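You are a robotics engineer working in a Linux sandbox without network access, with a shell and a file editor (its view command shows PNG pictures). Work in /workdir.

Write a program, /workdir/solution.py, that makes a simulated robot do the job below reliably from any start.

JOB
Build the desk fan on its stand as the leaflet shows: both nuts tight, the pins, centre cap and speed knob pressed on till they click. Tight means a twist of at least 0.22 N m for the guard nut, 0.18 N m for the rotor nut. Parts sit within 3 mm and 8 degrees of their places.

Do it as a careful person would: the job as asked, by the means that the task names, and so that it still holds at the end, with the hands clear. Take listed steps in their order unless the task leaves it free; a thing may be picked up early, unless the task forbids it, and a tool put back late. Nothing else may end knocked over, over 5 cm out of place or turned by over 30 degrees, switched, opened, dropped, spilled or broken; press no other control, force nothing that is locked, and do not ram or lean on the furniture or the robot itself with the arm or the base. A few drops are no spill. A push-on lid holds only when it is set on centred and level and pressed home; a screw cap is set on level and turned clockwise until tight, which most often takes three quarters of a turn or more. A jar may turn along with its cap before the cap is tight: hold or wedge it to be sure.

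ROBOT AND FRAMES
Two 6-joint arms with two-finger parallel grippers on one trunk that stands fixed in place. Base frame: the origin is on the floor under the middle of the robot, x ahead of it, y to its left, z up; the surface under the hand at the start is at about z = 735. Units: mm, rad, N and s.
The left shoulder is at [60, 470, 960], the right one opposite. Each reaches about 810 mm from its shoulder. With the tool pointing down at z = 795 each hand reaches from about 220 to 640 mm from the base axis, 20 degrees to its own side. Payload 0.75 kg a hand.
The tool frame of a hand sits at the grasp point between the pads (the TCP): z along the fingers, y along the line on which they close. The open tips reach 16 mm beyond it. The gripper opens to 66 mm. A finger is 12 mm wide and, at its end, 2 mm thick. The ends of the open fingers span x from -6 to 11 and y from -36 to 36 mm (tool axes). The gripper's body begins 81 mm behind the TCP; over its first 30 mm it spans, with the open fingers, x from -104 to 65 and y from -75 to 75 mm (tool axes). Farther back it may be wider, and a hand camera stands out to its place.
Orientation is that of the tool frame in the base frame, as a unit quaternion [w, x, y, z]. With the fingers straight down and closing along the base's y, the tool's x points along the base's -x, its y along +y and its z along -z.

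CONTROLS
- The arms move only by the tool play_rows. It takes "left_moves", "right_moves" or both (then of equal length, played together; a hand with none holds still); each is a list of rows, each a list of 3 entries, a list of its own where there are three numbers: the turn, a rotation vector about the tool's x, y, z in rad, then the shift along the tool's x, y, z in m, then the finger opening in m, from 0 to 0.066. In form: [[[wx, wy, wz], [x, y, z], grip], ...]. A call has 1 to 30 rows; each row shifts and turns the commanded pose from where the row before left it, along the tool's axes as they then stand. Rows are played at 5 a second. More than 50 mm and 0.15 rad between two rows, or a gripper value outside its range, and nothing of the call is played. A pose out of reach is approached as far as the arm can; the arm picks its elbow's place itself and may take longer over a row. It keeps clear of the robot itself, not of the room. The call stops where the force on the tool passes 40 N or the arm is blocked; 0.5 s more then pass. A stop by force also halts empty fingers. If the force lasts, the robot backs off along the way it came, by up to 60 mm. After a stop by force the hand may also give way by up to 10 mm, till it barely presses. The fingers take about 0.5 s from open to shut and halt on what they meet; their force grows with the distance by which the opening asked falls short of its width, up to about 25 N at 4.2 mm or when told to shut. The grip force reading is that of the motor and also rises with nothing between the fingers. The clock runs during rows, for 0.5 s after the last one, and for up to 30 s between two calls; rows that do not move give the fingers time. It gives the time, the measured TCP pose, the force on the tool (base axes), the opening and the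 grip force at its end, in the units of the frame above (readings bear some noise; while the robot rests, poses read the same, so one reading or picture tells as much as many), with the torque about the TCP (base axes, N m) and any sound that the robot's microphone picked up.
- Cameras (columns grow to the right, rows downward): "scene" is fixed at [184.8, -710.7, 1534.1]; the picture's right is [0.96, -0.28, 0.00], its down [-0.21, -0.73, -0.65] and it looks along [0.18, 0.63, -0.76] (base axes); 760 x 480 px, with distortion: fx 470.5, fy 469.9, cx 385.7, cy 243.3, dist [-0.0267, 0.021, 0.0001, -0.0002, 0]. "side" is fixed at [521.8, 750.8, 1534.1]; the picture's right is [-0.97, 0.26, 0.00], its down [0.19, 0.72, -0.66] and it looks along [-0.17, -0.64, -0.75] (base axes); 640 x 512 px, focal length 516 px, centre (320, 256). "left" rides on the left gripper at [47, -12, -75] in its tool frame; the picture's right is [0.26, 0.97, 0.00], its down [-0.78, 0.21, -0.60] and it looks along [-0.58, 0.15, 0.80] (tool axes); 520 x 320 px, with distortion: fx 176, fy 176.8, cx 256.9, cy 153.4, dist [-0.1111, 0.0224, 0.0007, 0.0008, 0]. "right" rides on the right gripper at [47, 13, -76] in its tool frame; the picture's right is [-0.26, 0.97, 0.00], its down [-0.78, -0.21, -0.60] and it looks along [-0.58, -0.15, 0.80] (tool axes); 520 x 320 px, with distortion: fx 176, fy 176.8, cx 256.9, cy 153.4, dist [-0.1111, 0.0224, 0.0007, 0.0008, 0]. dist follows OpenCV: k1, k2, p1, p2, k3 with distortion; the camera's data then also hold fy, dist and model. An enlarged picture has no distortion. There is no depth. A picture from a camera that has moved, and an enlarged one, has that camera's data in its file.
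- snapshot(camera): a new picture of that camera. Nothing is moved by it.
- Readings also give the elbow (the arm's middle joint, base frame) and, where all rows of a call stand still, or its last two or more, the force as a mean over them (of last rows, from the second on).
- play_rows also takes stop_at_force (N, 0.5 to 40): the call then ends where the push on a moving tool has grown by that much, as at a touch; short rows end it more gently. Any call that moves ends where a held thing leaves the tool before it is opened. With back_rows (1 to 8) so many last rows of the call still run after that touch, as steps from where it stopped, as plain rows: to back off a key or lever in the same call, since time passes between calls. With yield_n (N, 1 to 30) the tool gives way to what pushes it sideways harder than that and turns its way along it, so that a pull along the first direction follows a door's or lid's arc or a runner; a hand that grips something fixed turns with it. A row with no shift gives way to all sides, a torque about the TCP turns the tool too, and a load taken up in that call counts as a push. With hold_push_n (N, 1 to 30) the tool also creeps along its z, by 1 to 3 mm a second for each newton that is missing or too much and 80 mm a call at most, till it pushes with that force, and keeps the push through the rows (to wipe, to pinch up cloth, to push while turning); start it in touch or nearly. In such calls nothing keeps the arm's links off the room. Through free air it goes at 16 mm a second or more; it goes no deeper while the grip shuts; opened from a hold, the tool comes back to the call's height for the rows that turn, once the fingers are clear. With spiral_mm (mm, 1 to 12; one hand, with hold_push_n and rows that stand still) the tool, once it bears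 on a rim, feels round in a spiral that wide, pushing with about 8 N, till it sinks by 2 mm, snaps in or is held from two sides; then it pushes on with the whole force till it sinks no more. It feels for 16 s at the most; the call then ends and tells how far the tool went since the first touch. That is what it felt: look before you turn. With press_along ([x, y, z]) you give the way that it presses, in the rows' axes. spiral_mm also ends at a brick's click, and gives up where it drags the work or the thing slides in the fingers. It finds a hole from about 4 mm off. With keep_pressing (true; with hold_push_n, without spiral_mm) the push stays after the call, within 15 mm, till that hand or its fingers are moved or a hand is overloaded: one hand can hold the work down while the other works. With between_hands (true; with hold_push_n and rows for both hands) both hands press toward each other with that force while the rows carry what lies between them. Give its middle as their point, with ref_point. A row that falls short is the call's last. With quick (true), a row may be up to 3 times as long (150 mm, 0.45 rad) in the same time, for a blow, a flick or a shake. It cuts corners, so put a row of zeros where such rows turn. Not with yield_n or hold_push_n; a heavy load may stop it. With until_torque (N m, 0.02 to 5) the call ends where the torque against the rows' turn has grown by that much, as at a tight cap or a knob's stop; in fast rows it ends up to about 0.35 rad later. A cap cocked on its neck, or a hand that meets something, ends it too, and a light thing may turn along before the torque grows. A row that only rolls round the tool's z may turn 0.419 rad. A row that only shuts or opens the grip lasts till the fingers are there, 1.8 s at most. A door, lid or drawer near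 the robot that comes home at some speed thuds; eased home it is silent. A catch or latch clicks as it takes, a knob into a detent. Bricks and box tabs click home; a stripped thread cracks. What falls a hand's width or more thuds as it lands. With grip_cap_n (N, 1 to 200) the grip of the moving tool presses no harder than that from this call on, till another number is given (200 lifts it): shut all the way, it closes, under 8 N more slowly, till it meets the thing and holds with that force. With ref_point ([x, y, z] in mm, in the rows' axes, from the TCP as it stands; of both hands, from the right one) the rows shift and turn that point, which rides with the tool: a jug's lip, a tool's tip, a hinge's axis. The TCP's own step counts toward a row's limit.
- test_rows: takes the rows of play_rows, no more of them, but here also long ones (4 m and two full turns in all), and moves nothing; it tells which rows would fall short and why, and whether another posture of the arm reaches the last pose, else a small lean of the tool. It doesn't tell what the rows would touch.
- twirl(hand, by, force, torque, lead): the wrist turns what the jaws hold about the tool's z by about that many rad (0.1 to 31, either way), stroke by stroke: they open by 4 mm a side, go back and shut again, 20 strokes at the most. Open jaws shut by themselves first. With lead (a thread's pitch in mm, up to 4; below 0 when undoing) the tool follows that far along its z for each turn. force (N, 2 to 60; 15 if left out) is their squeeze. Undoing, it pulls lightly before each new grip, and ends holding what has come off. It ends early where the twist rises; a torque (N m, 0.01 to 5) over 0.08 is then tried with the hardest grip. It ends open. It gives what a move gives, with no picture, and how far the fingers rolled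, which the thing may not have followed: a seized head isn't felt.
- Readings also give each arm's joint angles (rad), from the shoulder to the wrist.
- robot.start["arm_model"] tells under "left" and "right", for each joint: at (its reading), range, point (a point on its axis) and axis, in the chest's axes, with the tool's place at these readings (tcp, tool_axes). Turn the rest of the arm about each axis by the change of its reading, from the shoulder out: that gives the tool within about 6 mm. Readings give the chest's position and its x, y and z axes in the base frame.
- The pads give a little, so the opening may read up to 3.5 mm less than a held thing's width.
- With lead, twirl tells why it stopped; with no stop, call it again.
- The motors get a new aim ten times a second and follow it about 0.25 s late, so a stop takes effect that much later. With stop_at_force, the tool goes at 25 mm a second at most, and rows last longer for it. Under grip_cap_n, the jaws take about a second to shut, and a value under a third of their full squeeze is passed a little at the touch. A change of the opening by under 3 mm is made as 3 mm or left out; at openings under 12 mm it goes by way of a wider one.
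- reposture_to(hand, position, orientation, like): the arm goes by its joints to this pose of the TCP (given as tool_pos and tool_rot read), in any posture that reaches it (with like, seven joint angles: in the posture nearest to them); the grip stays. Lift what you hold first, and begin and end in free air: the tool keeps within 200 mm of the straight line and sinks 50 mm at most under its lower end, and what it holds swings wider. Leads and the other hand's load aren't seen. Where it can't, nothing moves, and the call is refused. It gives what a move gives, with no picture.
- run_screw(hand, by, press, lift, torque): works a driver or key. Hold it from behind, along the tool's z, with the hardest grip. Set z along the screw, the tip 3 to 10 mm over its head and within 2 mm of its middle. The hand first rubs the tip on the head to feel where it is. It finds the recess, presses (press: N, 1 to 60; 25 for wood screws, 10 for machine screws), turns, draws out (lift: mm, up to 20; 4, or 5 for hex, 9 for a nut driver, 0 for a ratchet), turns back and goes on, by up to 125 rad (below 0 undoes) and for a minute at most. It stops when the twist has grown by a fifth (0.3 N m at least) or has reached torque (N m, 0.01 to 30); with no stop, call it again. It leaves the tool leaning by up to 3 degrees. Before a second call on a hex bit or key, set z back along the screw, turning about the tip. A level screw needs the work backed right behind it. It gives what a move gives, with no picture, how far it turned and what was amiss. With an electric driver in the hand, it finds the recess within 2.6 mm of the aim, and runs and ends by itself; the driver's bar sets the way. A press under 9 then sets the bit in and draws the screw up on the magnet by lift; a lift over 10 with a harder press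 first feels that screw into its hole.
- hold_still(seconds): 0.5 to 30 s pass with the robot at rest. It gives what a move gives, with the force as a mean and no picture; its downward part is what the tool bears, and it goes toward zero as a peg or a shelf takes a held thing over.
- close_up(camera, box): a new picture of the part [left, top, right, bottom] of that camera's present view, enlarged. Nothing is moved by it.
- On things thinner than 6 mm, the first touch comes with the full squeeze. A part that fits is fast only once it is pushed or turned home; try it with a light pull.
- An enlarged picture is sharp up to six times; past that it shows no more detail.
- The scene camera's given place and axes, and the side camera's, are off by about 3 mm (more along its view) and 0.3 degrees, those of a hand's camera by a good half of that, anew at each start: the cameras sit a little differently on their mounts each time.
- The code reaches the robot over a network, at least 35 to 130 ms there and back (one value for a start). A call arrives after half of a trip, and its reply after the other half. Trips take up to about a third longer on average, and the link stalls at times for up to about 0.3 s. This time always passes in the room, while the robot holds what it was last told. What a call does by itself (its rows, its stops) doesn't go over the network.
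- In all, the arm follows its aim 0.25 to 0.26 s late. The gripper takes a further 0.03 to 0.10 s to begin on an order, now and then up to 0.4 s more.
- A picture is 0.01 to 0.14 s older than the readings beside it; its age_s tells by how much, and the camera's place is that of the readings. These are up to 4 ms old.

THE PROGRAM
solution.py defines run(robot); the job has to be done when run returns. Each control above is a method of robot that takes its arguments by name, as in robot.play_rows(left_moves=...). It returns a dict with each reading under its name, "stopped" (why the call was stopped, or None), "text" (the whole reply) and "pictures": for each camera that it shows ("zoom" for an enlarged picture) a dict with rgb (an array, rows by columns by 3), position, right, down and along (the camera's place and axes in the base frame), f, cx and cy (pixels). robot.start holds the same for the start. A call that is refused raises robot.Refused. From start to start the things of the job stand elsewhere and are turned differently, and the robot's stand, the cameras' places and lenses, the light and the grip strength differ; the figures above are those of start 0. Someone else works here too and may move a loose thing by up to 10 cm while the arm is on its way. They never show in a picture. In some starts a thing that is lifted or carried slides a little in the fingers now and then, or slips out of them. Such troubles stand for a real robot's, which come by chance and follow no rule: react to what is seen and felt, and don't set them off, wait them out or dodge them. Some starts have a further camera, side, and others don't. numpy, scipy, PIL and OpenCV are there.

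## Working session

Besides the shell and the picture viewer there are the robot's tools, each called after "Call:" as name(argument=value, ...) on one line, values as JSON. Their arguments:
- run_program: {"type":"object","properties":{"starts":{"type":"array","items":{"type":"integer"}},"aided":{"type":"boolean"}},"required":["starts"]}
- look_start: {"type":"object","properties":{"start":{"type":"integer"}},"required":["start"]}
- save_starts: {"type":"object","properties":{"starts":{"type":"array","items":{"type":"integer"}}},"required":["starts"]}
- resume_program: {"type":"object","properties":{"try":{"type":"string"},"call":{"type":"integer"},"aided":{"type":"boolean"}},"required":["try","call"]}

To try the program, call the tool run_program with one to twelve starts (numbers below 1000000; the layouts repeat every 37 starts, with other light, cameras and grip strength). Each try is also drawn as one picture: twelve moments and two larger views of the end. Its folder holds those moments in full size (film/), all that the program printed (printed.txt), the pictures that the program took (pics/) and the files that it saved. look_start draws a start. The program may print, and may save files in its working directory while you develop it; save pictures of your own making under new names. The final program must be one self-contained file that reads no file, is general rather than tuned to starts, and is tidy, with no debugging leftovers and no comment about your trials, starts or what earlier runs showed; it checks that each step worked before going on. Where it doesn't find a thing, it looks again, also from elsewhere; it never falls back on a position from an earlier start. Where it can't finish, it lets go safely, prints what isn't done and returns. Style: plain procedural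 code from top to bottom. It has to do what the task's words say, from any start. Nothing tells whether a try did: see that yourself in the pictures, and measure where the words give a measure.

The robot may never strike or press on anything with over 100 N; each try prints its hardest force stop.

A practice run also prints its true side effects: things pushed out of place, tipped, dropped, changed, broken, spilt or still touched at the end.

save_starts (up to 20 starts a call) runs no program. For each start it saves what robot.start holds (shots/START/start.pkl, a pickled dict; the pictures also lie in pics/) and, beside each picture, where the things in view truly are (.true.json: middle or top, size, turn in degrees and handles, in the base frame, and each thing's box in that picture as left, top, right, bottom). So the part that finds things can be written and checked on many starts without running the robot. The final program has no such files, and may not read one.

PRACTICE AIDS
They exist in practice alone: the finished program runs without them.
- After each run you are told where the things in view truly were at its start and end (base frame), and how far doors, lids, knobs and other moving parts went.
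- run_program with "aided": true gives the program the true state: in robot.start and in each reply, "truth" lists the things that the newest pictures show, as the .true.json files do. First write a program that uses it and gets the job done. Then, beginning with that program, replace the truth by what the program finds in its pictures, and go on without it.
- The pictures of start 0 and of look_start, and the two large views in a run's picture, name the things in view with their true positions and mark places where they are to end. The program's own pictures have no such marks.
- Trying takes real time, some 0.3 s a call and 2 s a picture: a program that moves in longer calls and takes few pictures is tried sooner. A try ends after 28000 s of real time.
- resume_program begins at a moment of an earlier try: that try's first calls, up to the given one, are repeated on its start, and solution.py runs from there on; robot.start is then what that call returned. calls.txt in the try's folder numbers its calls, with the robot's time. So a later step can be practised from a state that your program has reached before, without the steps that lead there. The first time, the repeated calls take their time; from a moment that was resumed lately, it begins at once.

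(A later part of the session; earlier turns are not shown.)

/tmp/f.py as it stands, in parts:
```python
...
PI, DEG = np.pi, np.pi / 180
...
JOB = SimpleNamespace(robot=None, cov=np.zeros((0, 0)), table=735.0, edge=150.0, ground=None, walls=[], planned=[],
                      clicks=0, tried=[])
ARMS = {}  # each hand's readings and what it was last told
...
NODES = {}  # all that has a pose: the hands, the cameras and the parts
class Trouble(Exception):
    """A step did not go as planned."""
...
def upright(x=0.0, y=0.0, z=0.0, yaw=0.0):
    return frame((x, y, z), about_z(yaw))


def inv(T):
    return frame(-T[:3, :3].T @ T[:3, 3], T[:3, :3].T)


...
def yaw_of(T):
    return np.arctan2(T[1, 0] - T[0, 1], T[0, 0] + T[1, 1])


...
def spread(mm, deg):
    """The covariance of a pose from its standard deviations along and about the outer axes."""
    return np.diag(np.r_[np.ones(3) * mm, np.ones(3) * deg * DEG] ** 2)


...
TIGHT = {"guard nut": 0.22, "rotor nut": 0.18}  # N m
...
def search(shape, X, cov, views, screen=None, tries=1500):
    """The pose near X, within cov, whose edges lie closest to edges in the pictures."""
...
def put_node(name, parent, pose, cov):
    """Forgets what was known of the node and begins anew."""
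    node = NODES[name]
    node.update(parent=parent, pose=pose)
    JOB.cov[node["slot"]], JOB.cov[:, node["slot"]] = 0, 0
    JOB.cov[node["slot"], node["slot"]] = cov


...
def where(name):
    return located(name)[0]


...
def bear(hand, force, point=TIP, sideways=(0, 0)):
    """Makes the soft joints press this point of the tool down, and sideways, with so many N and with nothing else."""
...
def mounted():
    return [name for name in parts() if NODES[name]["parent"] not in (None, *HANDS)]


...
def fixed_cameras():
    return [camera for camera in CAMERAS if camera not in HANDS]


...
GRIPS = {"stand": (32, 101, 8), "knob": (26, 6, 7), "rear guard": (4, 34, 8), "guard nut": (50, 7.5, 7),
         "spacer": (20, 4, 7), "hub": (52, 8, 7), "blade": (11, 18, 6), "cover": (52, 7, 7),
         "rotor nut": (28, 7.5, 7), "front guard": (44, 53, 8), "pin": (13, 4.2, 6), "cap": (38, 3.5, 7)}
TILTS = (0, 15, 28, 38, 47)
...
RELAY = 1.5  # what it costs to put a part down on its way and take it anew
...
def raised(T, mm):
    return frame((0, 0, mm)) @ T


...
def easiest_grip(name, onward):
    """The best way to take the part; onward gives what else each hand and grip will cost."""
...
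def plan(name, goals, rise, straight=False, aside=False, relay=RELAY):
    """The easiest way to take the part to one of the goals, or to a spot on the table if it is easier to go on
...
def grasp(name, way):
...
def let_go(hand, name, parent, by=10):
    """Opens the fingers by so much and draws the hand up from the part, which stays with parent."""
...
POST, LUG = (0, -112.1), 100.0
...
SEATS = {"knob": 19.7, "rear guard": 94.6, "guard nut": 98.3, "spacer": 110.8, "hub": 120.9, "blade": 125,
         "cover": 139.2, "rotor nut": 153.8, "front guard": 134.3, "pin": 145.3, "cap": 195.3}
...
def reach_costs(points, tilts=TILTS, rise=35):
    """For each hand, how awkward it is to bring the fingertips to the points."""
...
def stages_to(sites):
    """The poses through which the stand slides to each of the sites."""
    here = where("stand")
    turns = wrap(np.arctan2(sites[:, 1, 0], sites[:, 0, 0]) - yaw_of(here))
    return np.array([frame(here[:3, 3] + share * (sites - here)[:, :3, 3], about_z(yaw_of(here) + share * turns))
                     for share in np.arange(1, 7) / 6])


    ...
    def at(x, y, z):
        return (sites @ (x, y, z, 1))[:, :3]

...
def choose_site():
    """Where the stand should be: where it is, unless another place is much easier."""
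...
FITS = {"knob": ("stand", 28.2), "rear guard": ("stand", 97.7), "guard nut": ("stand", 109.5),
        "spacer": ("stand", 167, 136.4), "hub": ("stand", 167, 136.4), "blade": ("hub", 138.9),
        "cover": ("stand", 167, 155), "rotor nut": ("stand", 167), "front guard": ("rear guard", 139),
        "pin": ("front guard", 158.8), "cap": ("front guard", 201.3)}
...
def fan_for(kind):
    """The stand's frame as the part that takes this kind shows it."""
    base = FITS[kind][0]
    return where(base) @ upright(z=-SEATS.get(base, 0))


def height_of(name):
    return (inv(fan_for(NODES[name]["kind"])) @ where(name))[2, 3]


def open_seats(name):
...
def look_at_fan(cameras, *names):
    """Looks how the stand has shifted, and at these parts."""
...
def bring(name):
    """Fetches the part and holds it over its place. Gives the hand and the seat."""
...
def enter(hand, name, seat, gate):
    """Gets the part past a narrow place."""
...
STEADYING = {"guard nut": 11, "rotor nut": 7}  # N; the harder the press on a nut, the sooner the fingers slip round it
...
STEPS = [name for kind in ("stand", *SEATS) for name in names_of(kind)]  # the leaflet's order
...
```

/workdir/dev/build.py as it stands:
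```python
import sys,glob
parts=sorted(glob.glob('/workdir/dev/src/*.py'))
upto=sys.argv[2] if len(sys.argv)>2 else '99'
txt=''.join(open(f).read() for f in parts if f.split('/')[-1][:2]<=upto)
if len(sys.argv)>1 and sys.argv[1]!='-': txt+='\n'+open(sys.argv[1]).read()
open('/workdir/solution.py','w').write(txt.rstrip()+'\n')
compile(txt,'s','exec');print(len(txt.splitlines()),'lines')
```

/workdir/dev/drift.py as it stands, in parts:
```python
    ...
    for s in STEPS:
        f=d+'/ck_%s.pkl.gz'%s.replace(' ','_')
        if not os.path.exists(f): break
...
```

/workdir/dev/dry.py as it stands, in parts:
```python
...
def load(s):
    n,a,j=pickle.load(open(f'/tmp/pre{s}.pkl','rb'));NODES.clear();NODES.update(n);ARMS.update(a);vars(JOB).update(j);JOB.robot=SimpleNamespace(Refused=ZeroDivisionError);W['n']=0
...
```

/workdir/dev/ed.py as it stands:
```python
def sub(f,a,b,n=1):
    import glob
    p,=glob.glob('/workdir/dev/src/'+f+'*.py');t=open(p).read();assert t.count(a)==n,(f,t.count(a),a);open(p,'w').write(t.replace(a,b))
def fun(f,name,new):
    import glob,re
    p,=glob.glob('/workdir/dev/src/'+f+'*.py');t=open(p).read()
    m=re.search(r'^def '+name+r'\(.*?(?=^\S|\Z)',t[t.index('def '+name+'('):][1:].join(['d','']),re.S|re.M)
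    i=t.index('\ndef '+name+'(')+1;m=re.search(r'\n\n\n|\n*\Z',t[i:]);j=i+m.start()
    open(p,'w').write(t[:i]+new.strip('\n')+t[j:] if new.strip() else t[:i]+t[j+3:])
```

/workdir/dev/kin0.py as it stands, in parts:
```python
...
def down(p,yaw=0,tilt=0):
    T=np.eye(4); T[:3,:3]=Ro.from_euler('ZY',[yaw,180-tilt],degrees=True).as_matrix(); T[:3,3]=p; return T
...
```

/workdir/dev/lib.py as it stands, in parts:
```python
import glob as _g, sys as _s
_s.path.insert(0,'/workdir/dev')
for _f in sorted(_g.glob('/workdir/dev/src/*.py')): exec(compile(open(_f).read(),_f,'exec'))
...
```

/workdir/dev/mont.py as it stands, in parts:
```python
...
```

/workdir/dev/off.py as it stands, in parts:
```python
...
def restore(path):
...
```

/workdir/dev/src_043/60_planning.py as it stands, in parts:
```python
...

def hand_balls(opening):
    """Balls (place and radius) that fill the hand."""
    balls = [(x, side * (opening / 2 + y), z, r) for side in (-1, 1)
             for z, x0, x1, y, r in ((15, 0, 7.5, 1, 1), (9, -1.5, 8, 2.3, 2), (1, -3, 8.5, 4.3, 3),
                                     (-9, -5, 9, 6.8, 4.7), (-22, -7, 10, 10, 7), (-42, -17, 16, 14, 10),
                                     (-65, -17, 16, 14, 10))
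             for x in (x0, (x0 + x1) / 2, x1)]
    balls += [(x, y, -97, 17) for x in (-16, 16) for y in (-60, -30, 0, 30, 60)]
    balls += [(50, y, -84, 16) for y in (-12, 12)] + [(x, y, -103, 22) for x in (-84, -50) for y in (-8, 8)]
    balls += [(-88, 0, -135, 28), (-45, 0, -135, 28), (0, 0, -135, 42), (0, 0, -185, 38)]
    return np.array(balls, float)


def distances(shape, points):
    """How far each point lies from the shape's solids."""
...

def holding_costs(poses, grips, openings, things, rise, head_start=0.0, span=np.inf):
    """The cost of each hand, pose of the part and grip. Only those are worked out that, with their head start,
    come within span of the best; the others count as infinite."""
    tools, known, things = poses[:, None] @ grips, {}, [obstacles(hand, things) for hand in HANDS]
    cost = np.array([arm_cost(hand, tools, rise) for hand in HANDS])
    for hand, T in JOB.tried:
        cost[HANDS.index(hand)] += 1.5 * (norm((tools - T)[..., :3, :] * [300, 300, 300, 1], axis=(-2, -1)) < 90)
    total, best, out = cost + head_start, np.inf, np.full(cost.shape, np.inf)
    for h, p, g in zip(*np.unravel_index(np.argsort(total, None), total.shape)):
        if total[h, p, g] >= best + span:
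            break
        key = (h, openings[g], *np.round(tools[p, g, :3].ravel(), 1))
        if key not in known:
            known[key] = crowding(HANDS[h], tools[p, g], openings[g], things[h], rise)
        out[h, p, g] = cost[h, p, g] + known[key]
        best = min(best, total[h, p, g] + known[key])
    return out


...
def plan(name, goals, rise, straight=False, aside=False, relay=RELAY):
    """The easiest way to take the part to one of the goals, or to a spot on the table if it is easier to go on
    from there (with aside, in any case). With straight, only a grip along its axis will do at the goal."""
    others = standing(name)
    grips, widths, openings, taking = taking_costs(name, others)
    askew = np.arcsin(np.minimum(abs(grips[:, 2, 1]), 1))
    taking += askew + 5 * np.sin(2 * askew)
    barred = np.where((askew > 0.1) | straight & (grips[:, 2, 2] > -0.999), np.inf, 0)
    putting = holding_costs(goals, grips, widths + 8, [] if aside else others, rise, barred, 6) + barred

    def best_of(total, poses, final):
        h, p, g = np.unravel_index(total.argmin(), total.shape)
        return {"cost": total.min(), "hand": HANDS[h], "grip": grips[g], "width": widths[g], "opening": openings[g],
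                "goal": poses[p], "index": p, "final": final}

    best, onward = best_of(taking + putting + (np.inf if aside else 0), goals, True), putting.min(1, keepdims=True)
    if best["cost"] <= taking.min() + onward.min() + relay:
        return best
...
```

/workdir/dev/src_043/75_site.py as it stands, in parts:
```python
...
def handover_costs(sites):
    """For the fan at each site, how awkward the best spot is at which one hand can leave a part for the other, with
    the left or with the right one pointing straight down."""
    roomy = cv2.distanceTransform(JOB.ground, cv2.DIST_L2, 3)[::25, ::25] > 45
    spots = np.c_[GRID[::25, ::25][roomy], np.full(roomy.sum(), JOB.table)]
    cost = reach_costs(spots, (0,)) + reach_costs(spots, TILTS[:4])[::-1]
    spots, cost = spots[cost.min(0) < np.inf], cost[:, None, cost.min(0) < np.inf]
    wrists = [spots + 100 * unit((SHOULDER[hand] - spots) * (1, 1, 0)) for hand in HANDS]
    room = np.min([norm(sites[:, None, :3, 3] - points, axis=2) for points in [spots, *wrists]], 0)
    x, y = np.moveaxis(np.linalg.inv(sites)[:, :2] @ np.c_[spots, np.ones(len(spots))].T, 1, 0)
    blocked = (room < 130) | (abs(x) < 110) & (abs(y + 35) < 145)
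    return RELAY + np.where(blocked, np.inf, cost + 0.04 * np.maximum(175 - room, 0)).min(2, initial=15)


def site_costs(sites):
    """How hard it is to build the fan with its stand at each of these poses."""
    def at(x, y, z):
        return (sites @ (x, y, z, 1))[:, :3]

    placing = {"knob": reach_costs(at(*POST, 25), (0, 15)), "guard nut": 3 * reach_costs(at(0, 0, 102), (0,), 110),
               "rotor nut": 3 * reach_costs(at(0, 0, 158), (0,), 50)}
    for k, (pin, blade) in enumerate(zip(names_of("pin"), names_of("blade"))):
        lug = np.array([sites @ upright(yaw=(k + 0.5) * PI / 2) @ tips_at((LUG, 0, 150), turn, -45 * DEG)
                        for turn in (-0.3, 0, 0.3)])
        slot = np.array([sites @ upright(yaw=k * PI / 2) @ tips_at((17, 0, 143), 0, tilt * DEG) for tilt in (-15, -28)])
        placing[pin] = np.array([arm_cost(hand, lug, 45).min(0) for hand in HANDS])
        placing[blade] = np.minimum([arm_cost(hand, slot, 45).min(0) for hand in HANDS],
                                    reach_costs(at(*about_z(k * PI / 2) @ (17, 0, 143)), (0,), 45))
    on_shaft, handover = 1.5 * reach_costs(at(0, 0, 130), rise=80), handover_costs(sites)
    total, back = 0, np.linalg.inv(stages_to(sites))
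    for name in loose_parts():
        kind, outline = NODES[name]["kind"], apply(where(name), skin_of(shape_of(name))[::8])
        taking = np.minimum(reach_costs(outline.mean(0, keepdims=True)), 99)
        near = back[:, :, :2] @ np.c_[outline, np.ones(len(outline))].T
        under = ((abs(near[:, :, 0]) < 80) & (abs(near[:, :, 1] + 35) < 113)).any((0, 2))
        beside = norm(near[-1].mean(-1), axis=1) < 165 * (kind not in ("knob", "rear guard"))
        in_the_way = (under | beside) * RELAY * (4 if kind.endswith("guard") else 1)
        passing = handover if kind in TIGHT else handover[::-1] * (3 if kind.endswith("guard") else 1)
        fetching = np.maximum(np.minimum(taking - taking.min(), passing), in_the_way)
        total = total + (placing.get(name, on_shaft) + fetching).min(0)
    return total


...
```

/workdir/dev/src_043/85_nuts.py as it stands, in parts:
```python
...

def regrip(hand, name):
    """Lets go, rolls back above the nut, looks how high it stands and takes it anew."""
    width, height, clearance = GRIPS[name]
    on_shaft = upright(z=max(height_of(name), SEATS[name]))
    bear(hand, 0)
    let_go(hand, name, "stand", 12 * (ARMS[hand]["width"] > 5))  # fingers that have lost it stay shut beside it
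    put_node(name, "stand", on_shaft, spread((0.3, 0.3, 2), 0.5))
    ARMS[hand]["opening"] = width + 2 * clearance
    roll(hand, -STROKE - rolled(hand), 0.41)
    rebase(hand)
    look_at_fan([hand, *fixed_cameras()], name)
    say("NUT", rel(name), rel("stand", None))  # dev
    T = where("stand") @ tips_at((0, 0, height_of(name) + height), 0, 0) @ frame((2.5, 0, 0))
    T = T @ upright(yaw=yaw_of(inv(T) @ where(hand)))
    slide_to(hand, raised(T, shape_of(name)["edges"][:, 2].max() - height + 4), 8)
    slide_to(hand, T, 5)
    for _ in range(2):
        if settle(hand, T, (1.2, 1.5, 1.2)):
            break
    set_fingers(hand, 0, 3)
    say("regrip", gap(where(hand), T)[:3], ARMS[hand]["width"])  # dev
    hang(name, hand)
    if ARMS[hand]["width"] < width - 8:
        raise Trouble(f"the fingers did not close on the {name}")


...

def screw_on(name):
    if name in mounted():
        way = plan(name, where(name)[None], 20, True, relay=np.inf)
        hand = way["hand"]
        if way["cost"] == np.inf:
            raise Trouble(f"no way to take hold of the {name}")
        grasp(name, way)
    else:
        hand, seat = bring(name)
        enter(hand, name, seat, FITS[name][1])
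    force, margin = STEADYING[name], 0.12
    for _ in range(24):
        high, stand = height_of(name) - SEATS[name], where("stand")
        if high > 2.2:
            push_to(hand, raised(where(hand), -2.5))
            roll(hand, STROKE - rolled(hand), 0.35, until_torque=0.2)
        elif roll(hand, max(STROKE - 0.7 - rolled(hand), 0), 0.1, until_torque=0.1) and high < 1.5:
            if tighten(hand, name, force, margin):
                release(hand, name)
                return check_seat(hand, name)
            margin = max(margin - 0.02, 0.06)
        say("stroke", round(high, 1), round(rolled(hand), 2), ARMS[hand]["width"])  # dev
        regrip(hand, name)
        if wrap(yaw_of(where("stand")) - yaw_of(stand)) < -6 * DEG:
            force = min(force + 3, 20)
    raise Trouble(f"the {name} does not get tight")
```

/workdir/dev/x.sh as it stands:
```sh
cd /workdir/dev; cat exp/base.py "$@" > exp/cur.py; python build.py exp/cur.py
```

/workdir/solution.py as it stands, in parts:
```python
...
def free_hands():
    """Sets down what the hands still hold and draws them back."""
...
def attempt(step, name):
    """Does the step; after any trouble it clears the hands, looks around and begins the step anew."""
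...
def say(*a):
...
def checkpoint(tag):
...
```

View /workdir/view/a.png

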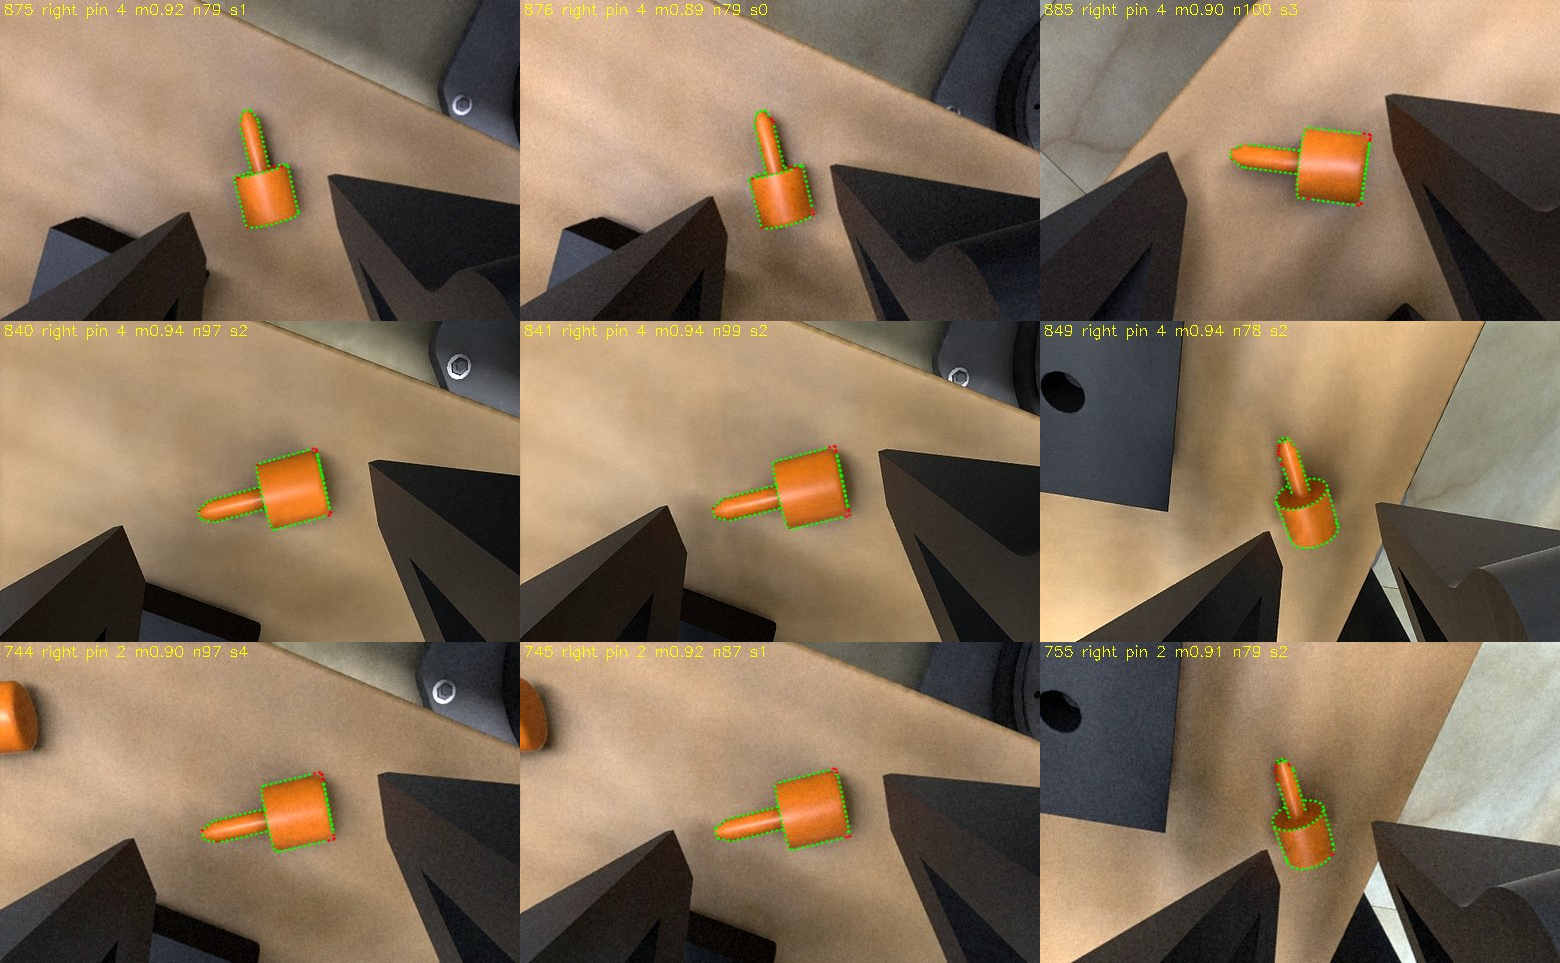

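```bash
cd /workdir && export OMP_NUM_THREADS=1 && cat > /tmp/plans.py <<'E'
import sys;sys.path.insert(0,'/workdir/dev')
from off import *
np.set_printoptions(precision=2,suppress=True,linewidth=200)
out={}
for run in sorted(glob.glob('/workdir/runs/043_start*'))[int(sys.argv[2])::2]:
    for prev,name in zip(STEPS[2:],STEPS[3:]):
        p=run+'/ck_%s.pkl.gz'%prev.replace(' ','_')
        if not os.path.exists(p): continue
        restore(p);JOB.tried=[]
        if name not in NODES: continue
        kind=NODES[name]['kind'];(base,gate,*_),seats=FITS[kind],open_seats(name);proud=4*(kind=='pin')
        t=time.time();way=plan(name,raised(fan_for(kind)@seats,proud),gate-SEATS[kind]-proud+22,kind in TIGHT)
        out[run.split('_start')[1],name]=(way['cost'],way['hand'],way['final'],np.degrees(np.arccos(-0.99999*(where(name)@way['grip'])[2,2])),way['width'],time.time()-t)
pickle.dump(out,open(sys.argv[1]+sys.argv[2]+'.pkl','wb'))
E
grep -n "^import\|^from" dev/lib.py; (time (python /tmp/plans.py /tmp/old 0 & python /tmp/plans.py /tmp/old 1; wait)) 2>&1 | tail -8
```

```text
1:import glob as _g, sys as _s
4:import pickle, json, time
5:from mont import mont
  File "/tmp/plans.py", line 8, in <module>
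    if not os.path.exists(p): continue
           ^^
NameError: name 'os' is not defined. Did you forget to import 'os'?

real	0m0.950s
user	0m0.974s
sys	0m0.254s
```

```bash
cd /workdir && export OMP_NUM_THREADS=1 && sed -i '1s/import sys;/import sys,os;/' /tmp/plans.py && (time (python /tmp/plans.py /tmp/old 0 & python /tmp/plans.py /tmp/old 1; wait)) 2>&1 | tail -8
python - <<'E'
import sys;sys.path.insert(0,'/workdir/dev')
from ed import *
fun('60','hand_balls','''
def hand_balls(opening):
    """Balls (place and radius) that fill the hand. Small ones make up the corners of the fingers' backs."""
    balls = []
    for z, x0, x1, y, r in ((15, 0, 7.5, 1, 1), (9, -1.5, 8, 2.3, 2), (1, -3, 8.5, 4.3, 3), (-9, -5, 9, 6.8, 4.7),
                            (-22, -7, 10, 10, 7), (-42, -17, 16, 14, 10), (-65, -17, 16, 14, 10)):
        across = [(x, y, r) for x in (x0, (x0 + x1) / 2, x1)]
        across += [(x, y + 0.6 * r, 0.4 * r) for x in (x0 - 0.6 * r, x1 + 0.6 * r) if -30 < z < 5]
        balls += [(x, side * (opening / 2 + y), z, r) for x, y, r in across for side in (-1, 1)]
    balls += [(x, y, -97, 17) for x in (-16, 16) for y in (-60, -30, 0, 30, 60)]
    balls += [(50, y, -84, 16) for y in (-12, 12)] + [(x, y, -103, 22) for x in (-84, -50) for y in (-8, 8)]
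    balls += [(-88, 0, -135, 28), (-45, 0, -135, 28), (0, 0, -135, 42), (0, 0, -185, 38)]
    return np.array(balls, float)
''')
sub('60','''    from there (with aside, in any case). With straight, only a grip along its axis will do at the goal."""''','''    from there (with aside, in any case). With straight, a grip along its axis is wanted at the goal."""''')
sub('60','''    barred = np.where((askew > 0.1) | straight & (grips[:, 2, 2] > -0.999), np.inf, 0)
    putting = holding_costs(goals, grips, widths + 8, [] if aside else others, rise, barred, 6) + barred
''','''    unfit = np.where(askew > 0.1, np.inf, 2 * RELAY * (straight & is_leaning(grips)))
    putting = holding_costs(goals, grips, widths + 8, [] if aside else others, rise, unfit, 6) + unfit
''')
sub('60','''def holding_costs(''','''def is_leaning(grips):
    return grips[..., 2, 2] > -0.999


def holding_costs(''')
E
(time (python /tmp/plans.py /tmp/new 0 & python /tmp/plans.py /tmp/new 1; wait)) 2>&1 | tail -8
cat > /tmp/cmp.py <<'E'
import pickle,sys,numpy as np
L=lambda p:{**pickle.load(open(p+'0.pkl','rb')),**pickle.load(open(p+'1.pkl','rb'))}
a,b=L(sys.argv[1]),L(sys.argv[2])
for k in a:
    if abs(a[k][0]-b[k][0])>0.5 or a[k][1:3]!=b[k][1:3] or abs(a[k][3]-b[k][3])>3: print(k,*['%.2f %s %s t%.0f w%.0f %.1fs |'%v for v in (a[k],b[k])])
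print(len(a),sum(v[-1] for v in a.values()),sum(v[-1] for v in b.values()))
E
python /tmp/cmp.py /tmp/old /tmp/new
```

```text
real	4m33.862s
user	7m31.153s
sys	0m38.229s

real	4m47.973s
user	8m15.054s
sys	0m37.054s
('10', 'rotor nut') 1.55 left False t0 w28 4.0s | 4.17 left True t28 w28 7.9s |
('14', 'rotor nut') 7.13 left False t47 w28 14.1s | 3.56 left True t15 w28 27.1s |
('14', 'pin 3') 4.10 right True t37 w13 9.2s | 4.63 right True t18 w13 9.0s |
174 503.30910539627075 550.0340871810913
```

```bash
cd /workdir && export OMP_NUM_THREADS=1 && grep -n "def hand_balls" -A12 dev/src/60_planning.py && grep -n "unfit\|is_leaning" dev/src/*.py; python /tmp/a.py
```

```text
34:def hand_balls(opening):
35-    """Balls (place and radius) that fill the hand. Small ones make up the corners of the fingers' backs."""
36-    balls = []
37-    for z, x0, x1, y, r in ((15, 0, 7.5, 1, 1), (9, -1.5, 8, 2.3, 2), (1, -3, 8.5, 4.3, 3), (-9, -5, 9, 6.8, 4.7),
38-                            (-22, -7, 10, 10, 7), (-42, -17, 16, 14, 10), (-65, -17, 16, 14, 10)):
39-        across = [(x, y, r) for x in (x0, (x0 + x1) / 2, x1)]
40-        across += [(x, y + 0.6 * r, 0.4 * r) for x in (x0 - 0.6 * r, x1 + 0.6 * r) if -30 < z < 5]
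41-        balls += [(x, side * (opening / 2 + y), z, r) for x, y, r in across for side in (-1, 1)]
42-    balls += [(x, y, -97, 17) for x in (-16, 16) for y in (-60, -30, 0, 30, 60)]
43-    balls += [(50, y, -84, 16) for y in (-12, 12)] + [(x, y, -103, 22) for x in (-84, -50) for y in (-8, 8)]
44-    balls += [(-88, 0, -135, 28), (-45, 0, -135, 28), (0, 0, -135, 42), (0, 0, -185, 38)]
45-    return np.array(balls, float)
46-
dev/src/60_planning.py:139:def is_leaning(grips):
dev/src/60_planning.py:206:    unfit = np.where(askew > 0.1, np.inf, 2 * RELAY * (straight & is_leaning(grips)))
dev/src/60_planning.py:207:    putting = holding_costs(goals, grips, widths + 8, [] if aside else others, rise, unfit, 6) + unfit
[ 226.9  -369.48  741.45] [0.79 0.61 0.  ] [ 323.82 -389.76  735.  ] 0.27118199213896826 205
right 10.36088747755939 13.0 [ 0.57  0.35  2.4  -0.05  0.72 -0.02] [ 238.35 -360.62  752.57] [-0.24 -0.19 -0.95] 0.19929868251763683 5.190036619101301
robot [([16.0, 60.0, -97.0, 17.0], 14.3, [213.0, -304.0, 850.0]), ([50.0, 12.0, -84.0, 16.0], 15.9, [214.0, -364.0, 848.0])]
rack [([-5.0, -19.3, -9.0, 4.7], 1.4, [256.0, -371.0, 760.0]), ([-4.8, -18.6, 1.0, 1.2000000000000002], 1.4, [253.0, -373.0, 750.0])]
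pin 4 [([16.0, 30.0, -97.0, 17.0], 30.0, [232.0, -328.0, 850.0]), ([16.0, 60.0, -97.0, 17.0], 30.0, [213.0, -304.0, 850.0])]
[ 229.25 -330.64  741.45] [-0.57  0.82 -0.  ] [ 323.74 -339.65  735.  ] 179.98425386088832 200
right 11.691835417327265 25.0 [0.68 0.38 2.34 0.   0.75 0.03] [ 235.96 -327.16  752.57] [-0.25 -0.18 -0.95] 0.20069233276482779 5.315400739454649
robot [([50.0, 12.0, -84.0, 16.0], 13.4, [211.0, -330.0, 848.0]), ([16.0, 60.0, -97.0, 17.0], 14.7, [214.0, -270.0, 850.0])]
rack [([-4.8, -24.6, 1.0, 1.2000000000000002], 1.0, [254.0, -345.0, 750.0]), ([-5.0, -25.3, -9.0, 4.7], 1.4, [257.0, -344.0, 760.0])]
pin 2 [([16.0, 30.0, -97.0, 17.0], 30.0, [231.0, -294.0, 850.0]), ([16.0, 60.0, -97.0, 17.0], 30.0, [214.0, -270.0, 850.0])]
[ 228.36 -330.62  741.45] [-0.55  0.84 -0.  ] [ 323.04 -340.62  735.  ] -0.17487027100691177 198
right 13.046123330387323 25.0 [0.67 0.38 2.34 0.01 0.75 0.05] [ 235.16 -327.34  752.57] [-0.26 -0.17 -0.95] 0.20239524049162425 5.190161179908893
robot [([50.0, 12.0, -84.0, 16.0], 12.5, [211.0, -329.0, 848.0]), ([16.0, 60.0, -97.0, 17.0], 15.5, [215.0, -269.0, 850.0])]
rack [([-5.0, -25.3, -9.0, 4.7], 1.4, [255.0, -344.0, 760.0]), ([-4.8, -24.6, 1.0, 1.2000000000000002], 1.6, [252.0, -346.0, 750.0])]
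pin 4 [([16.0, 30.0, -97.0, 17.0], 30.0, [231.0, -294.0, 850.0]), ([16.0, 60.0, -97.0, 17.0], 30.0, [215.0, -269.0, 850.0])]
```

```bash
cd /workdir && export OMP_NUM_THREADS=1 && python - <<'E'
import sys;sys.path.insert(0,'/workdir/dev')
from ed import *
fun('60','hand_balls','''
def hand_balls(opening):
    """Balls (place and radius) that fill the hand, and points along the edges of the fingers' backs."""
    balls = [(x, side * (opening / 2 + y), z, r) for side in (-1, 1)
             for z, x0, x1, y, r in ((15, 0, 7.5, 1, 1), (9, -1.5, 8, 2.3, 2), (1, -3, 8.5, 4.3, 3),
                                     (-9, -5, 9, 6.8, 4.7), (-22, -7, 10, 10, 7), (-42, -17, 16, 14, 10),
                                     (-65, -17, 16, 14, 10))
             for x in (x0, (x0 + x1) / 2, x1)]
    for corners in (finger_corners(opening, side) for side in (-1, 1)):
        balls += [(*point, 0) for k in (1, 3) for point in np.linspace(corners[k], corners[k + 4], 10)[2:]]
    balls += [(x, y, -97, 17) for x in (-16, 16) for y in (-60, -30, 0, 30, 60)]
    balls += [(50, y, -84, 16) for y in (-12, 12)] + [(x, y, -103, 22) for x in (-84, -50) for y in (-8, 8)]
    balls += [(-88, 0, -135, 28), (-45, 0, -135, 28), (0, 0, -135, 42), (0, 0, -185, 38)]
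    return np.array(balls, float)
''')
E
python /tmp/a.py
```

```text
[ 226.9  -369.48  741.45] [0.79 0.61 0.  ] [ 323.82 -389.76  735.  ] 0.27118199213896826 205
right 11.172235120898488 25.0 [0.17 0.39 2.44 0.48 0.77 0.33] [ 234.3  -375.27  751.71] [-0.4   0.25 -0.88] 0.5105680482498878 0.6302296644665071
rack [([-7.0, 28.5, -22.0, 7.0], 7.4, [263.0, -360.0, 768.0]), ([1.5, 28.5, -22.0, 7.0], 11.3, [257.0, -356.0, 772.0])]
pin 4 [([8.0, 20.8, 9.0, 2.0], 5.6, [236.0, -352.0, 748.0]), ([16.0, 0.0, -97.0, 17.0], 30.0, [261.0, -392.0, 845.0])]
[ 229.25 -330.64  741.45] [-0.57  0.82 -0.  ] [ 323.74 -339.65  735.  ] 179.98425386088832 200
right 12.530761265446959 13.0 [ 0.6   0.32  2.45  0.25  0.6  -1.83] [ 226.83 -323.04  753.68] [-0.24  0.02 -0.97] 0.3052878527587665 5.210839121289618
robot [([-84.0, -8.0, -103.0, 22.0], 10.9, [213.0, -251.0, 865.0]), ([16.0, 60.0, -97.0, 17.0], 11.9, [211.0, -372.0, 857.0])]
rack [([13.333333333333334, -23.833333333333336, -8.0, 0.0], 1.3, [255.0, -321.0, 755.0]), ([9.0, -19.3, -9.0, 4.7], 1.6, [249.0, -320.0, 757.0])]
pin 2 [([16.0, -30.0, -97.0, 17.0], 30.0, [283.0, -321.0, 840.0]), ([16.0, 0.0, -97.0, 17.0], 30.0, [259.0, -338.0, 845.0])]
[ 228.36 -330.62  741.45] [-0.55  0.84 -0.  ] [ 323.04 -340.62  735.  ] -0.17487027100691177 198
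right 13.650657280157175 13.0 [ 0.59  0.32  2.45  0.27  0.6  -1.81] [ 226.16 -322.95  753.68] [-0.24  0.03 -0.97] 0.30367704995073247 5.210706577474091
robot [([16.0, 60.0, -97.0, 17.0], 9.8, [209.0, -371.0, 857.0]), ([-84.0, -8.0, -103.0, 22.0], 10.9, [214.0, -251.0, 865.0])]
rack [([13.333333333333334, -23.833333333333336, -8.0, 0.0], 1.3, [255.0, -322.0, 755.0]), ([9.0, -19.3, -9.0, 4.7], 1.6, [249.0, -320.0, 757.0])]
pin 4 [([16.0, -30.0, -97.0, 17.0], 30.0, [283.0, -323.0, 840.0]), ([16.0, 0.0, -97.0, 17.0], 30.0, [258.0, -339.0, 845.0])]
```

```bash
cd /workdir && export OMP_NUM_THREADS=1 && python - <<'E'
import sys;sys.path.insert(0,'/workdir/dev')
from ed import *
sub('85','''def screw_on(name):
    if name in mounted():
        way = plan(name, where(name)[None], 20, True, relay=np.inf)
        hand = way["hand"]
        if way["cost"] == np.inf:
            raise Trouble(f"no way to take hold of the {name}")
        grasp(name, way)
    else:
        hand, seat = bring(name)
        enter(hand, name, seat, FITS[name][1])
    force, margin = STEADYING[name], 0.12
''','''def hold_on_thread(name):
    """Gets the nut onto its thread and into a hand that points along it. Gives that hand."""
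    if name not in mounted():
        hand, seat = bring(name)
        enter(hand, name, seat, FITS[name][1])
        if not is_leaning(NODES[name]["pose"]):
            return hand
        leave_on_thread(hand, name)
        look_at_fan([hand, *fixed_cameras()], name)
    way = easiest_grip(name, lambda grips: np.where(is_leaning(grips), np.inf, 0))
    grasp(name, way)
    return way["hand"]


def screw_on(name):
    hand, force, margin = hold_on_thread(name), STEADYING[name], 0.12
''')
sub('85','''def regrip(hand, name):
    """Lets go, rolls back above the nut, looks how high it stands and takes it anew."""
    width, height, clearance = GRIPS[name]
    on_shaft = upright(z=max(height_of(name), SEATS[name]))
    bear(hand, 0)
    let_go(hand, name, "stand", 12 * (ARMS[hand]["width"] > 5))  # fingers that have lost it stay shut beside it
    put_node(name, "stand", on_shaft, spread((0.3, 0.3, 2), 0.5))
''','''def leave_on_thread(hand, name):
    on_shaft = upright(z=max(height_of(name), SEATS[name]))
    bear(hand, 0)
    let_go(hand, name, "stand", 12 * (ARMS[hand]["width"] > 5))  # fingers that have lost it stay shut beside it
    put_node(name, "stand", on_shaft, spread((0.3, 0.3, 2), 0.5))


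def regrip(hand, name):
    """Lets go, rolls back above the nut, looks how high it stands and takes it anew."""
    width, height, clearance = GRIPS[name]
    leave_on_thread(hand, name)
''')
sub('60','''def is_leaning(grips):
    return grips[..., 2, 2] > -0.999
''','''def is_leaning(grips):
    """Whether the hand leans from the part's axis by more than a few degrees."""
    return grips[..., 2, 2] > -np.cos(5 * DEG)
''')
sub('75','''    """For the fan at each site, how awkward the best spot is at which one hand can leave a part for the other, with
    the left or with the right one pointing straight down."""''','''    """For the fan at each site, how awkward the best spot is at which the other hand can leave a part for the left
    and for the right one."""''')
sub('75','''    cost = reach_costs(spots, (0,)) + reach_costs(spots, TILTS[:4])[::-1]
''','''    cost = reach_costs(spots, TILTS[:4]) + reach_costs(spots, (0,))[::-1]
''')
sub('75','''    placing = {"knob": reach_costs(at(*POST, 25), (0, 15)), "guard nut": 3 * reach_costs(at(0, 0, 102), (0,), 110),
               "rotor nut": 3 * reach_costs(at(0, 0, 158), (0,), 50)}
''','''    placing = {"knob": reach_costs(at(*POST, 25), (0, 15))}
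''')
sub('75','''    total, back = 0, np.linalg.inv(stages_to(sites))
''','''    total = 3 * (reach_costs(at(0, 0, 102), (0,), 110) + reach_costs(at(0, 0, 158), (0,), 50)).min(0)  # the screwing
    back = np.linalg.inv(stages_to(sites))
''')
sub('75','''        passing = handover if kind in TIGHT else handover[::-1] * (3 if kind.endswith("guard") else 1)
        fetching = np.maximum(np.minimum(taking - taking.min(), passing), in_the_way)
''','''        passing = handover * (3 if kind.endswith("guard") else 1)
        fetching = np.maximum(np.minimum(taking - taking.min(), passing), in_the_way)
''')
E
cat > /tmp/sites.py <<'E'
import sys,os;sys.path.insert(0,'/workdir/dev')
from off import *
np.set_printoptions(precision=2,suppress=True,linewidth=200)
import re
for run in sorted(glob.glob('/workdir/runs/043_start*'))+sorted(glob.glob('/workdir/runs/033_start*')):
    restore(run+'/ck_survey.pkl.gz');JOB.tried=[]
    old=re.search(r'SITE.*-> (.*) cost',open(run+'/log.txt').read()).group(1)
    s,e=choose_site();print(run[-12:],old,'=>',s[:2,3],round(yaw_of(s)/DEG),e,flush=True)
E
python /tmp/sites.py 2>&1 | grep -v SITE & (python /tmp/plans.py /tmp/new 0; python /tmp/plans.py /tmp/new 1) > /tmp/p.log 2>&1 & sleep 240; cat /tmp/p.log
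```

```text
/043_start10 [382. -80.] 15 => [342. -40.] 15 True
/043_start12 [380. -60.] 105 => [380. -60.] 105 True
/043_start14 [291. -60.] 30 => [291. -60.] 30 True
043_start151 [399.  60.] -90 => [399. -60.] -90 True
043_start154 [399.  60.] 180 => [399.  60.] 180 True
043_start165 [375.  60.] 90 => [375.  60.] 90 True
/043_start18 [408. 100.] 75 => [408. 100.] 75 True
/043_start19 [401. 120.] 75 => [401. 120.] 75 True
043_start202 [373.  60.] -90 => [373.  60.] -90 True
s/043_start4 [400. 120.] 75 => [400. 120.] 75 True
s/043_start5 [344.  20.] 180 => [344.  20.] 180 True
s/043_start6 [402.  60.] 180 => [402.  60.] 180 True
s/033_start0 [312.   0.] -165 => [332. -20.] -165 True
s/033_start1 [367. 140.] 165 => [367. 140.] 165 True
033_start115 [345.  20.] 105 => [345.  20.] 105 True
033_start116 [341.  20.] 90 => [341.  20.] 90 True
033_start117 [401.  60.] 180 => [401.  60.] 180 True
/033_start18 [408. 100.] -15 => [408. 100.] -15 True
/033_start19 [400. 120.] 75 => [400. 120.] 75 True
s/033_start2 [436. 140.] 165 => [436. 140.] 165 True
s/033_start3 [398.  60.] -90 => [398.  60.] -90 True
/033_start49 [295. -60.] 180 => [295. -60.] 180 True
s/033_start7 [ 401. -100.] 15 => [ 401. -100.] 15 True
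s/033_start9 [409. 120.] -15 => [409. 120.] -15 True
```

```bash
cd /workdir && python - <<'E'
import glob,re,numpy as np
for nut in ('guard nut','rotor nut'):
    m=[]
    for f in glob.glob('runs/043_start*/log.txt'):
        L=open(f).read().split('\n')
        for i,l in enumerate(L):
            if ' NUT '+nut in l:
                for k in L[i-4:i]:
                    r=re.search(r'see \d+ (left|right) '+nut+r' m([\d.]+) n(\d+) s(\d+) (BAD)?',k)
                    if r: m.append((float(r[2]),int(r[3]),bool(r[5])))
    m=np.array(m);print(nut,len(m),np.percentile(m[:,0],[0,2,10,50]),np.percentile(m[:,1],[0,2,10,50]),m[:,2].sum())
E
cat /tmp/p.log; ls -la /tmp/new*.pkl
```

```text
-rw-r--r-- 1 agent agent 7103 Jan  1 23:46 /tmp/new0.pkl
-rw-r--r-- 1 agent agent 7540 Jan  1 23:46 /tmp/new1.pkl
Traceback (most recent call last):
  File "<stdin>", line 11, in <module>
IndexError: too many indices for array: array is 1-dimensional, but 2 were indexed
```

```bash
cd /workdir && grep -B6 -m2 "NUT" runs/043_start4/log.txt | cut -c1-160; python - <<'E'
import glob,re,numpy as np
for nut in ('guard nut','rotor nut'):
    m=[]
    for f in glob.glob('runs/043_start*/log.txt'):
        L=open(f).read().split('\n')
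        for i,l in enumerate(L):
            if 'NUT '+nut in l:
                for k in L[i-7:i]:
                    r=re.search(r'see \d+ (left|right) '+nut+r' m([\d.]+) n(\d+) s(\d+) (BAD)?',k)
                    if r: m.append((float(r[2]),int(r[3]),bool(r[5])))
    m=np.array(m);print(nut,len(m),np.percentile(m[:,0],[0,2,10,50]),np.percentile(m[:,1],[0,2,10,50]),m[:,2].sum())
E
ps aux | grep plans.py | head -3
```

```text
 347.4 c340   see 168 left rear guard m0.91 n619 s6  [-0.4  0.4  0.3] [0.1 0.2 0. ]
 347.4 c341   see 169 left guard nut m0.89 n279 s0  [ 0.2 -0.1 -0.1] [-0.3 -0.1  1.8]
 347.4 c342   see 170 scene rear guard m0.94 n736 s1  [-0.3 -1.1  0.7] [-0.1  0.   0.1]
 347.4 c343   see 171 scene guard nut m0.97 n150 s0  [-0.3 -1.9  1.4] [-0.1  0.   0.1]
 347.4 c344   see 172 side rear guard m0.94 n732 s1  [0.1 0.3 0.3] [ 0. -0.  0.]
 347.4 c345   see 173 side guard nut m0.97 n184 s1  [0.7 0.9 1.1] [ 0.2 -0.1  0.5]
 347.4 c345 NUT guard nut rel [ -0.13  -0.13 105.83] [-0.1  0.1  0. ] stand rel [397.32 120.92 735.19] [-0.1 -0.1 78.7]
--
 367.1 c358   see 177 left rear guard m0.91 n618 s14  [-0.7  0.7  0.2] [0.2 0.1 0. ]
 367.1 c359   see 178 left guard nut m0.89 n277 s0  [0.  0.1 0.4] [-0.   0.1 -0.3]
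 367.1 c360   see 179 scene rear guard m0.91 n734 s1  [-0.3 -1.1  0.6] [-0.1 -0.   0.1]
 367.1 c361   see 180 scene guard nut m0.97 n147 s0  [-0.3 -2.   1.4] [-0.3 -0.   0.1]
 367.1 c362   see 181 side rear guard m0.93 n729 s1  [0.1 0.2 0.3] [ 0. -0.  0.]
 367.1 c363   see 182 side guard nut m0.96 n171 s1  [1.1 1.3 1.6] [ 0.1 -0.3 -0.1]
 367.1 c363 NUT guard nut rel [ -0.02  -0.1  104.55] [-0.1  0.1 -0. ] stand rel [397.24 121.13 735.19] [-0.1 -0.1 78.6]
guard nut 88 [0.83  0.84  0.867 0.9  ] [220.   221.48 271.7  278.  ] 0.0
rotor nut 82 [0.81 0.81 0.84 0.88] [112. 112. 114. 160.] 0.0
agent    15252  0.0  0.0   4324  2632 ?        S    00:14   0:00 grep plans.py
```

```bash
cd /workdir && grep "CHECKPOINT cover" runs/043_start10/log.txt; cat > dev/exp/r2.py <<'E'
def resume(robot,path,steps):
    restore(robot,path)
    for name in steps:
        say('=====',name);attempt(carry_out,name);checkpoint(name)
    free_hands()
def main(robot): resume(robot,'/workdir/runs/043_start10/ck_cover.pkl.gz',STEPS[STEPS.index('rotor nut'):])
E
dev/x.sh exp/r2.py; python -m pyflakes solution.py 2>/dev/null | head
```

```text
 932.0 c1017 CHECKPOINT cover real 1549
2395 lines
```

Call:
resume_program(try="043_start10", call=1017, aided=true)

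```text
start 10: the program ran to its end; ended at 1590 s after 688 calls; force stops 0; side effects: none; picture: runs/044_start10/film.png
truly, at the start (base frame, mm): fan stand middle [495.0, -69.0, 818.0], turned 2.0 degrees; rear guard middle [541.0, 201.0, 757.0], turned -74.0 degrees; brass spacer middle [326.0, 283.0, 740.0], turned 39.0 degrees; rotor hub middle [345.0, -93.0, 744.0], turned -108.0 degrees; fan blade middle [325.0, -180.0, 748.0], turned -91.0 degrees; fan blade middle [383.0, -201.0, 748.0], turned -90.0 degrees; fan blade middle [288.0, -323.0, 748.0], turned -96.0 degrees; fan blade middle [396.0, -319.0, 748.0], turned -86.0 degrees; hub cover middle [318.0, 104.0, 742.0], turned -84.0 degrees; front guard middle [596.0, -398.0, 768.0], turned 100.0 degrees; guard nut middle [327.0, 7.0, 741.0], turned -45.0 degrees; rotor nut middle [390.0, 200.0, 745.0], turned 72.0 degrees; guard pin middle [323.0, -381.0, 742.0], turned 0.0 degrees; guard pin middle [466.0, -314.0, 742.0], turned -78.0 degrees; guard pin middle [415.0, -386.0, 742.0], turned -109.0 degrees; guard pin middle [256.0, -150.0, 742.0], turned -161.0 degrees
truly, at the end (base frame, mm): fan stand middle [378.0, -115.0, 818.0], turned 9.0 degrees; rear guard middle [374.0, -80.0, 852.0], turned -171.0 degrees; brass spacer middle [373.0, -80.0, 851.0], turned 92.0 degrees; rotor hub middle [373.0, -81.0, 865.0], turned -86.0 degrees; fan blade middle [327.0, -81.0, 873.0], turned -174.0 degrees; fan blade middle [372.0, -127.0, 873.0], turned -85.0 degrees; fan blade middle [373.0, -35.0, 873.0], turned 95.0 degrees; fan blade middle [419.0, -81.0, 873.0], turned 5.0 degrees; hub cover middle [372.0, -81.0, 881.0], turned -119.0 degrees; front guard middle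 [373.0, -80.0, 904.0], turned 99.0 degrees; guard nut middle [373.0, -81.0, 839.0], turned -32.0 degrees; rotor nut middle [373.0, -81.0, 899.0], turned 83.0 degrees; guard pin middle [316.0, -162.0, 880.0], turned -94.0 degrees; guard pin middle [455.0, -138.0, 880.0], turned -51.0 degrees; guard pin middle [432.0, 1.0, 880.0], turned 111.0 degrees; guard pin middle [292.0, -22.0, 881.0], turned -175.0 degrees
```

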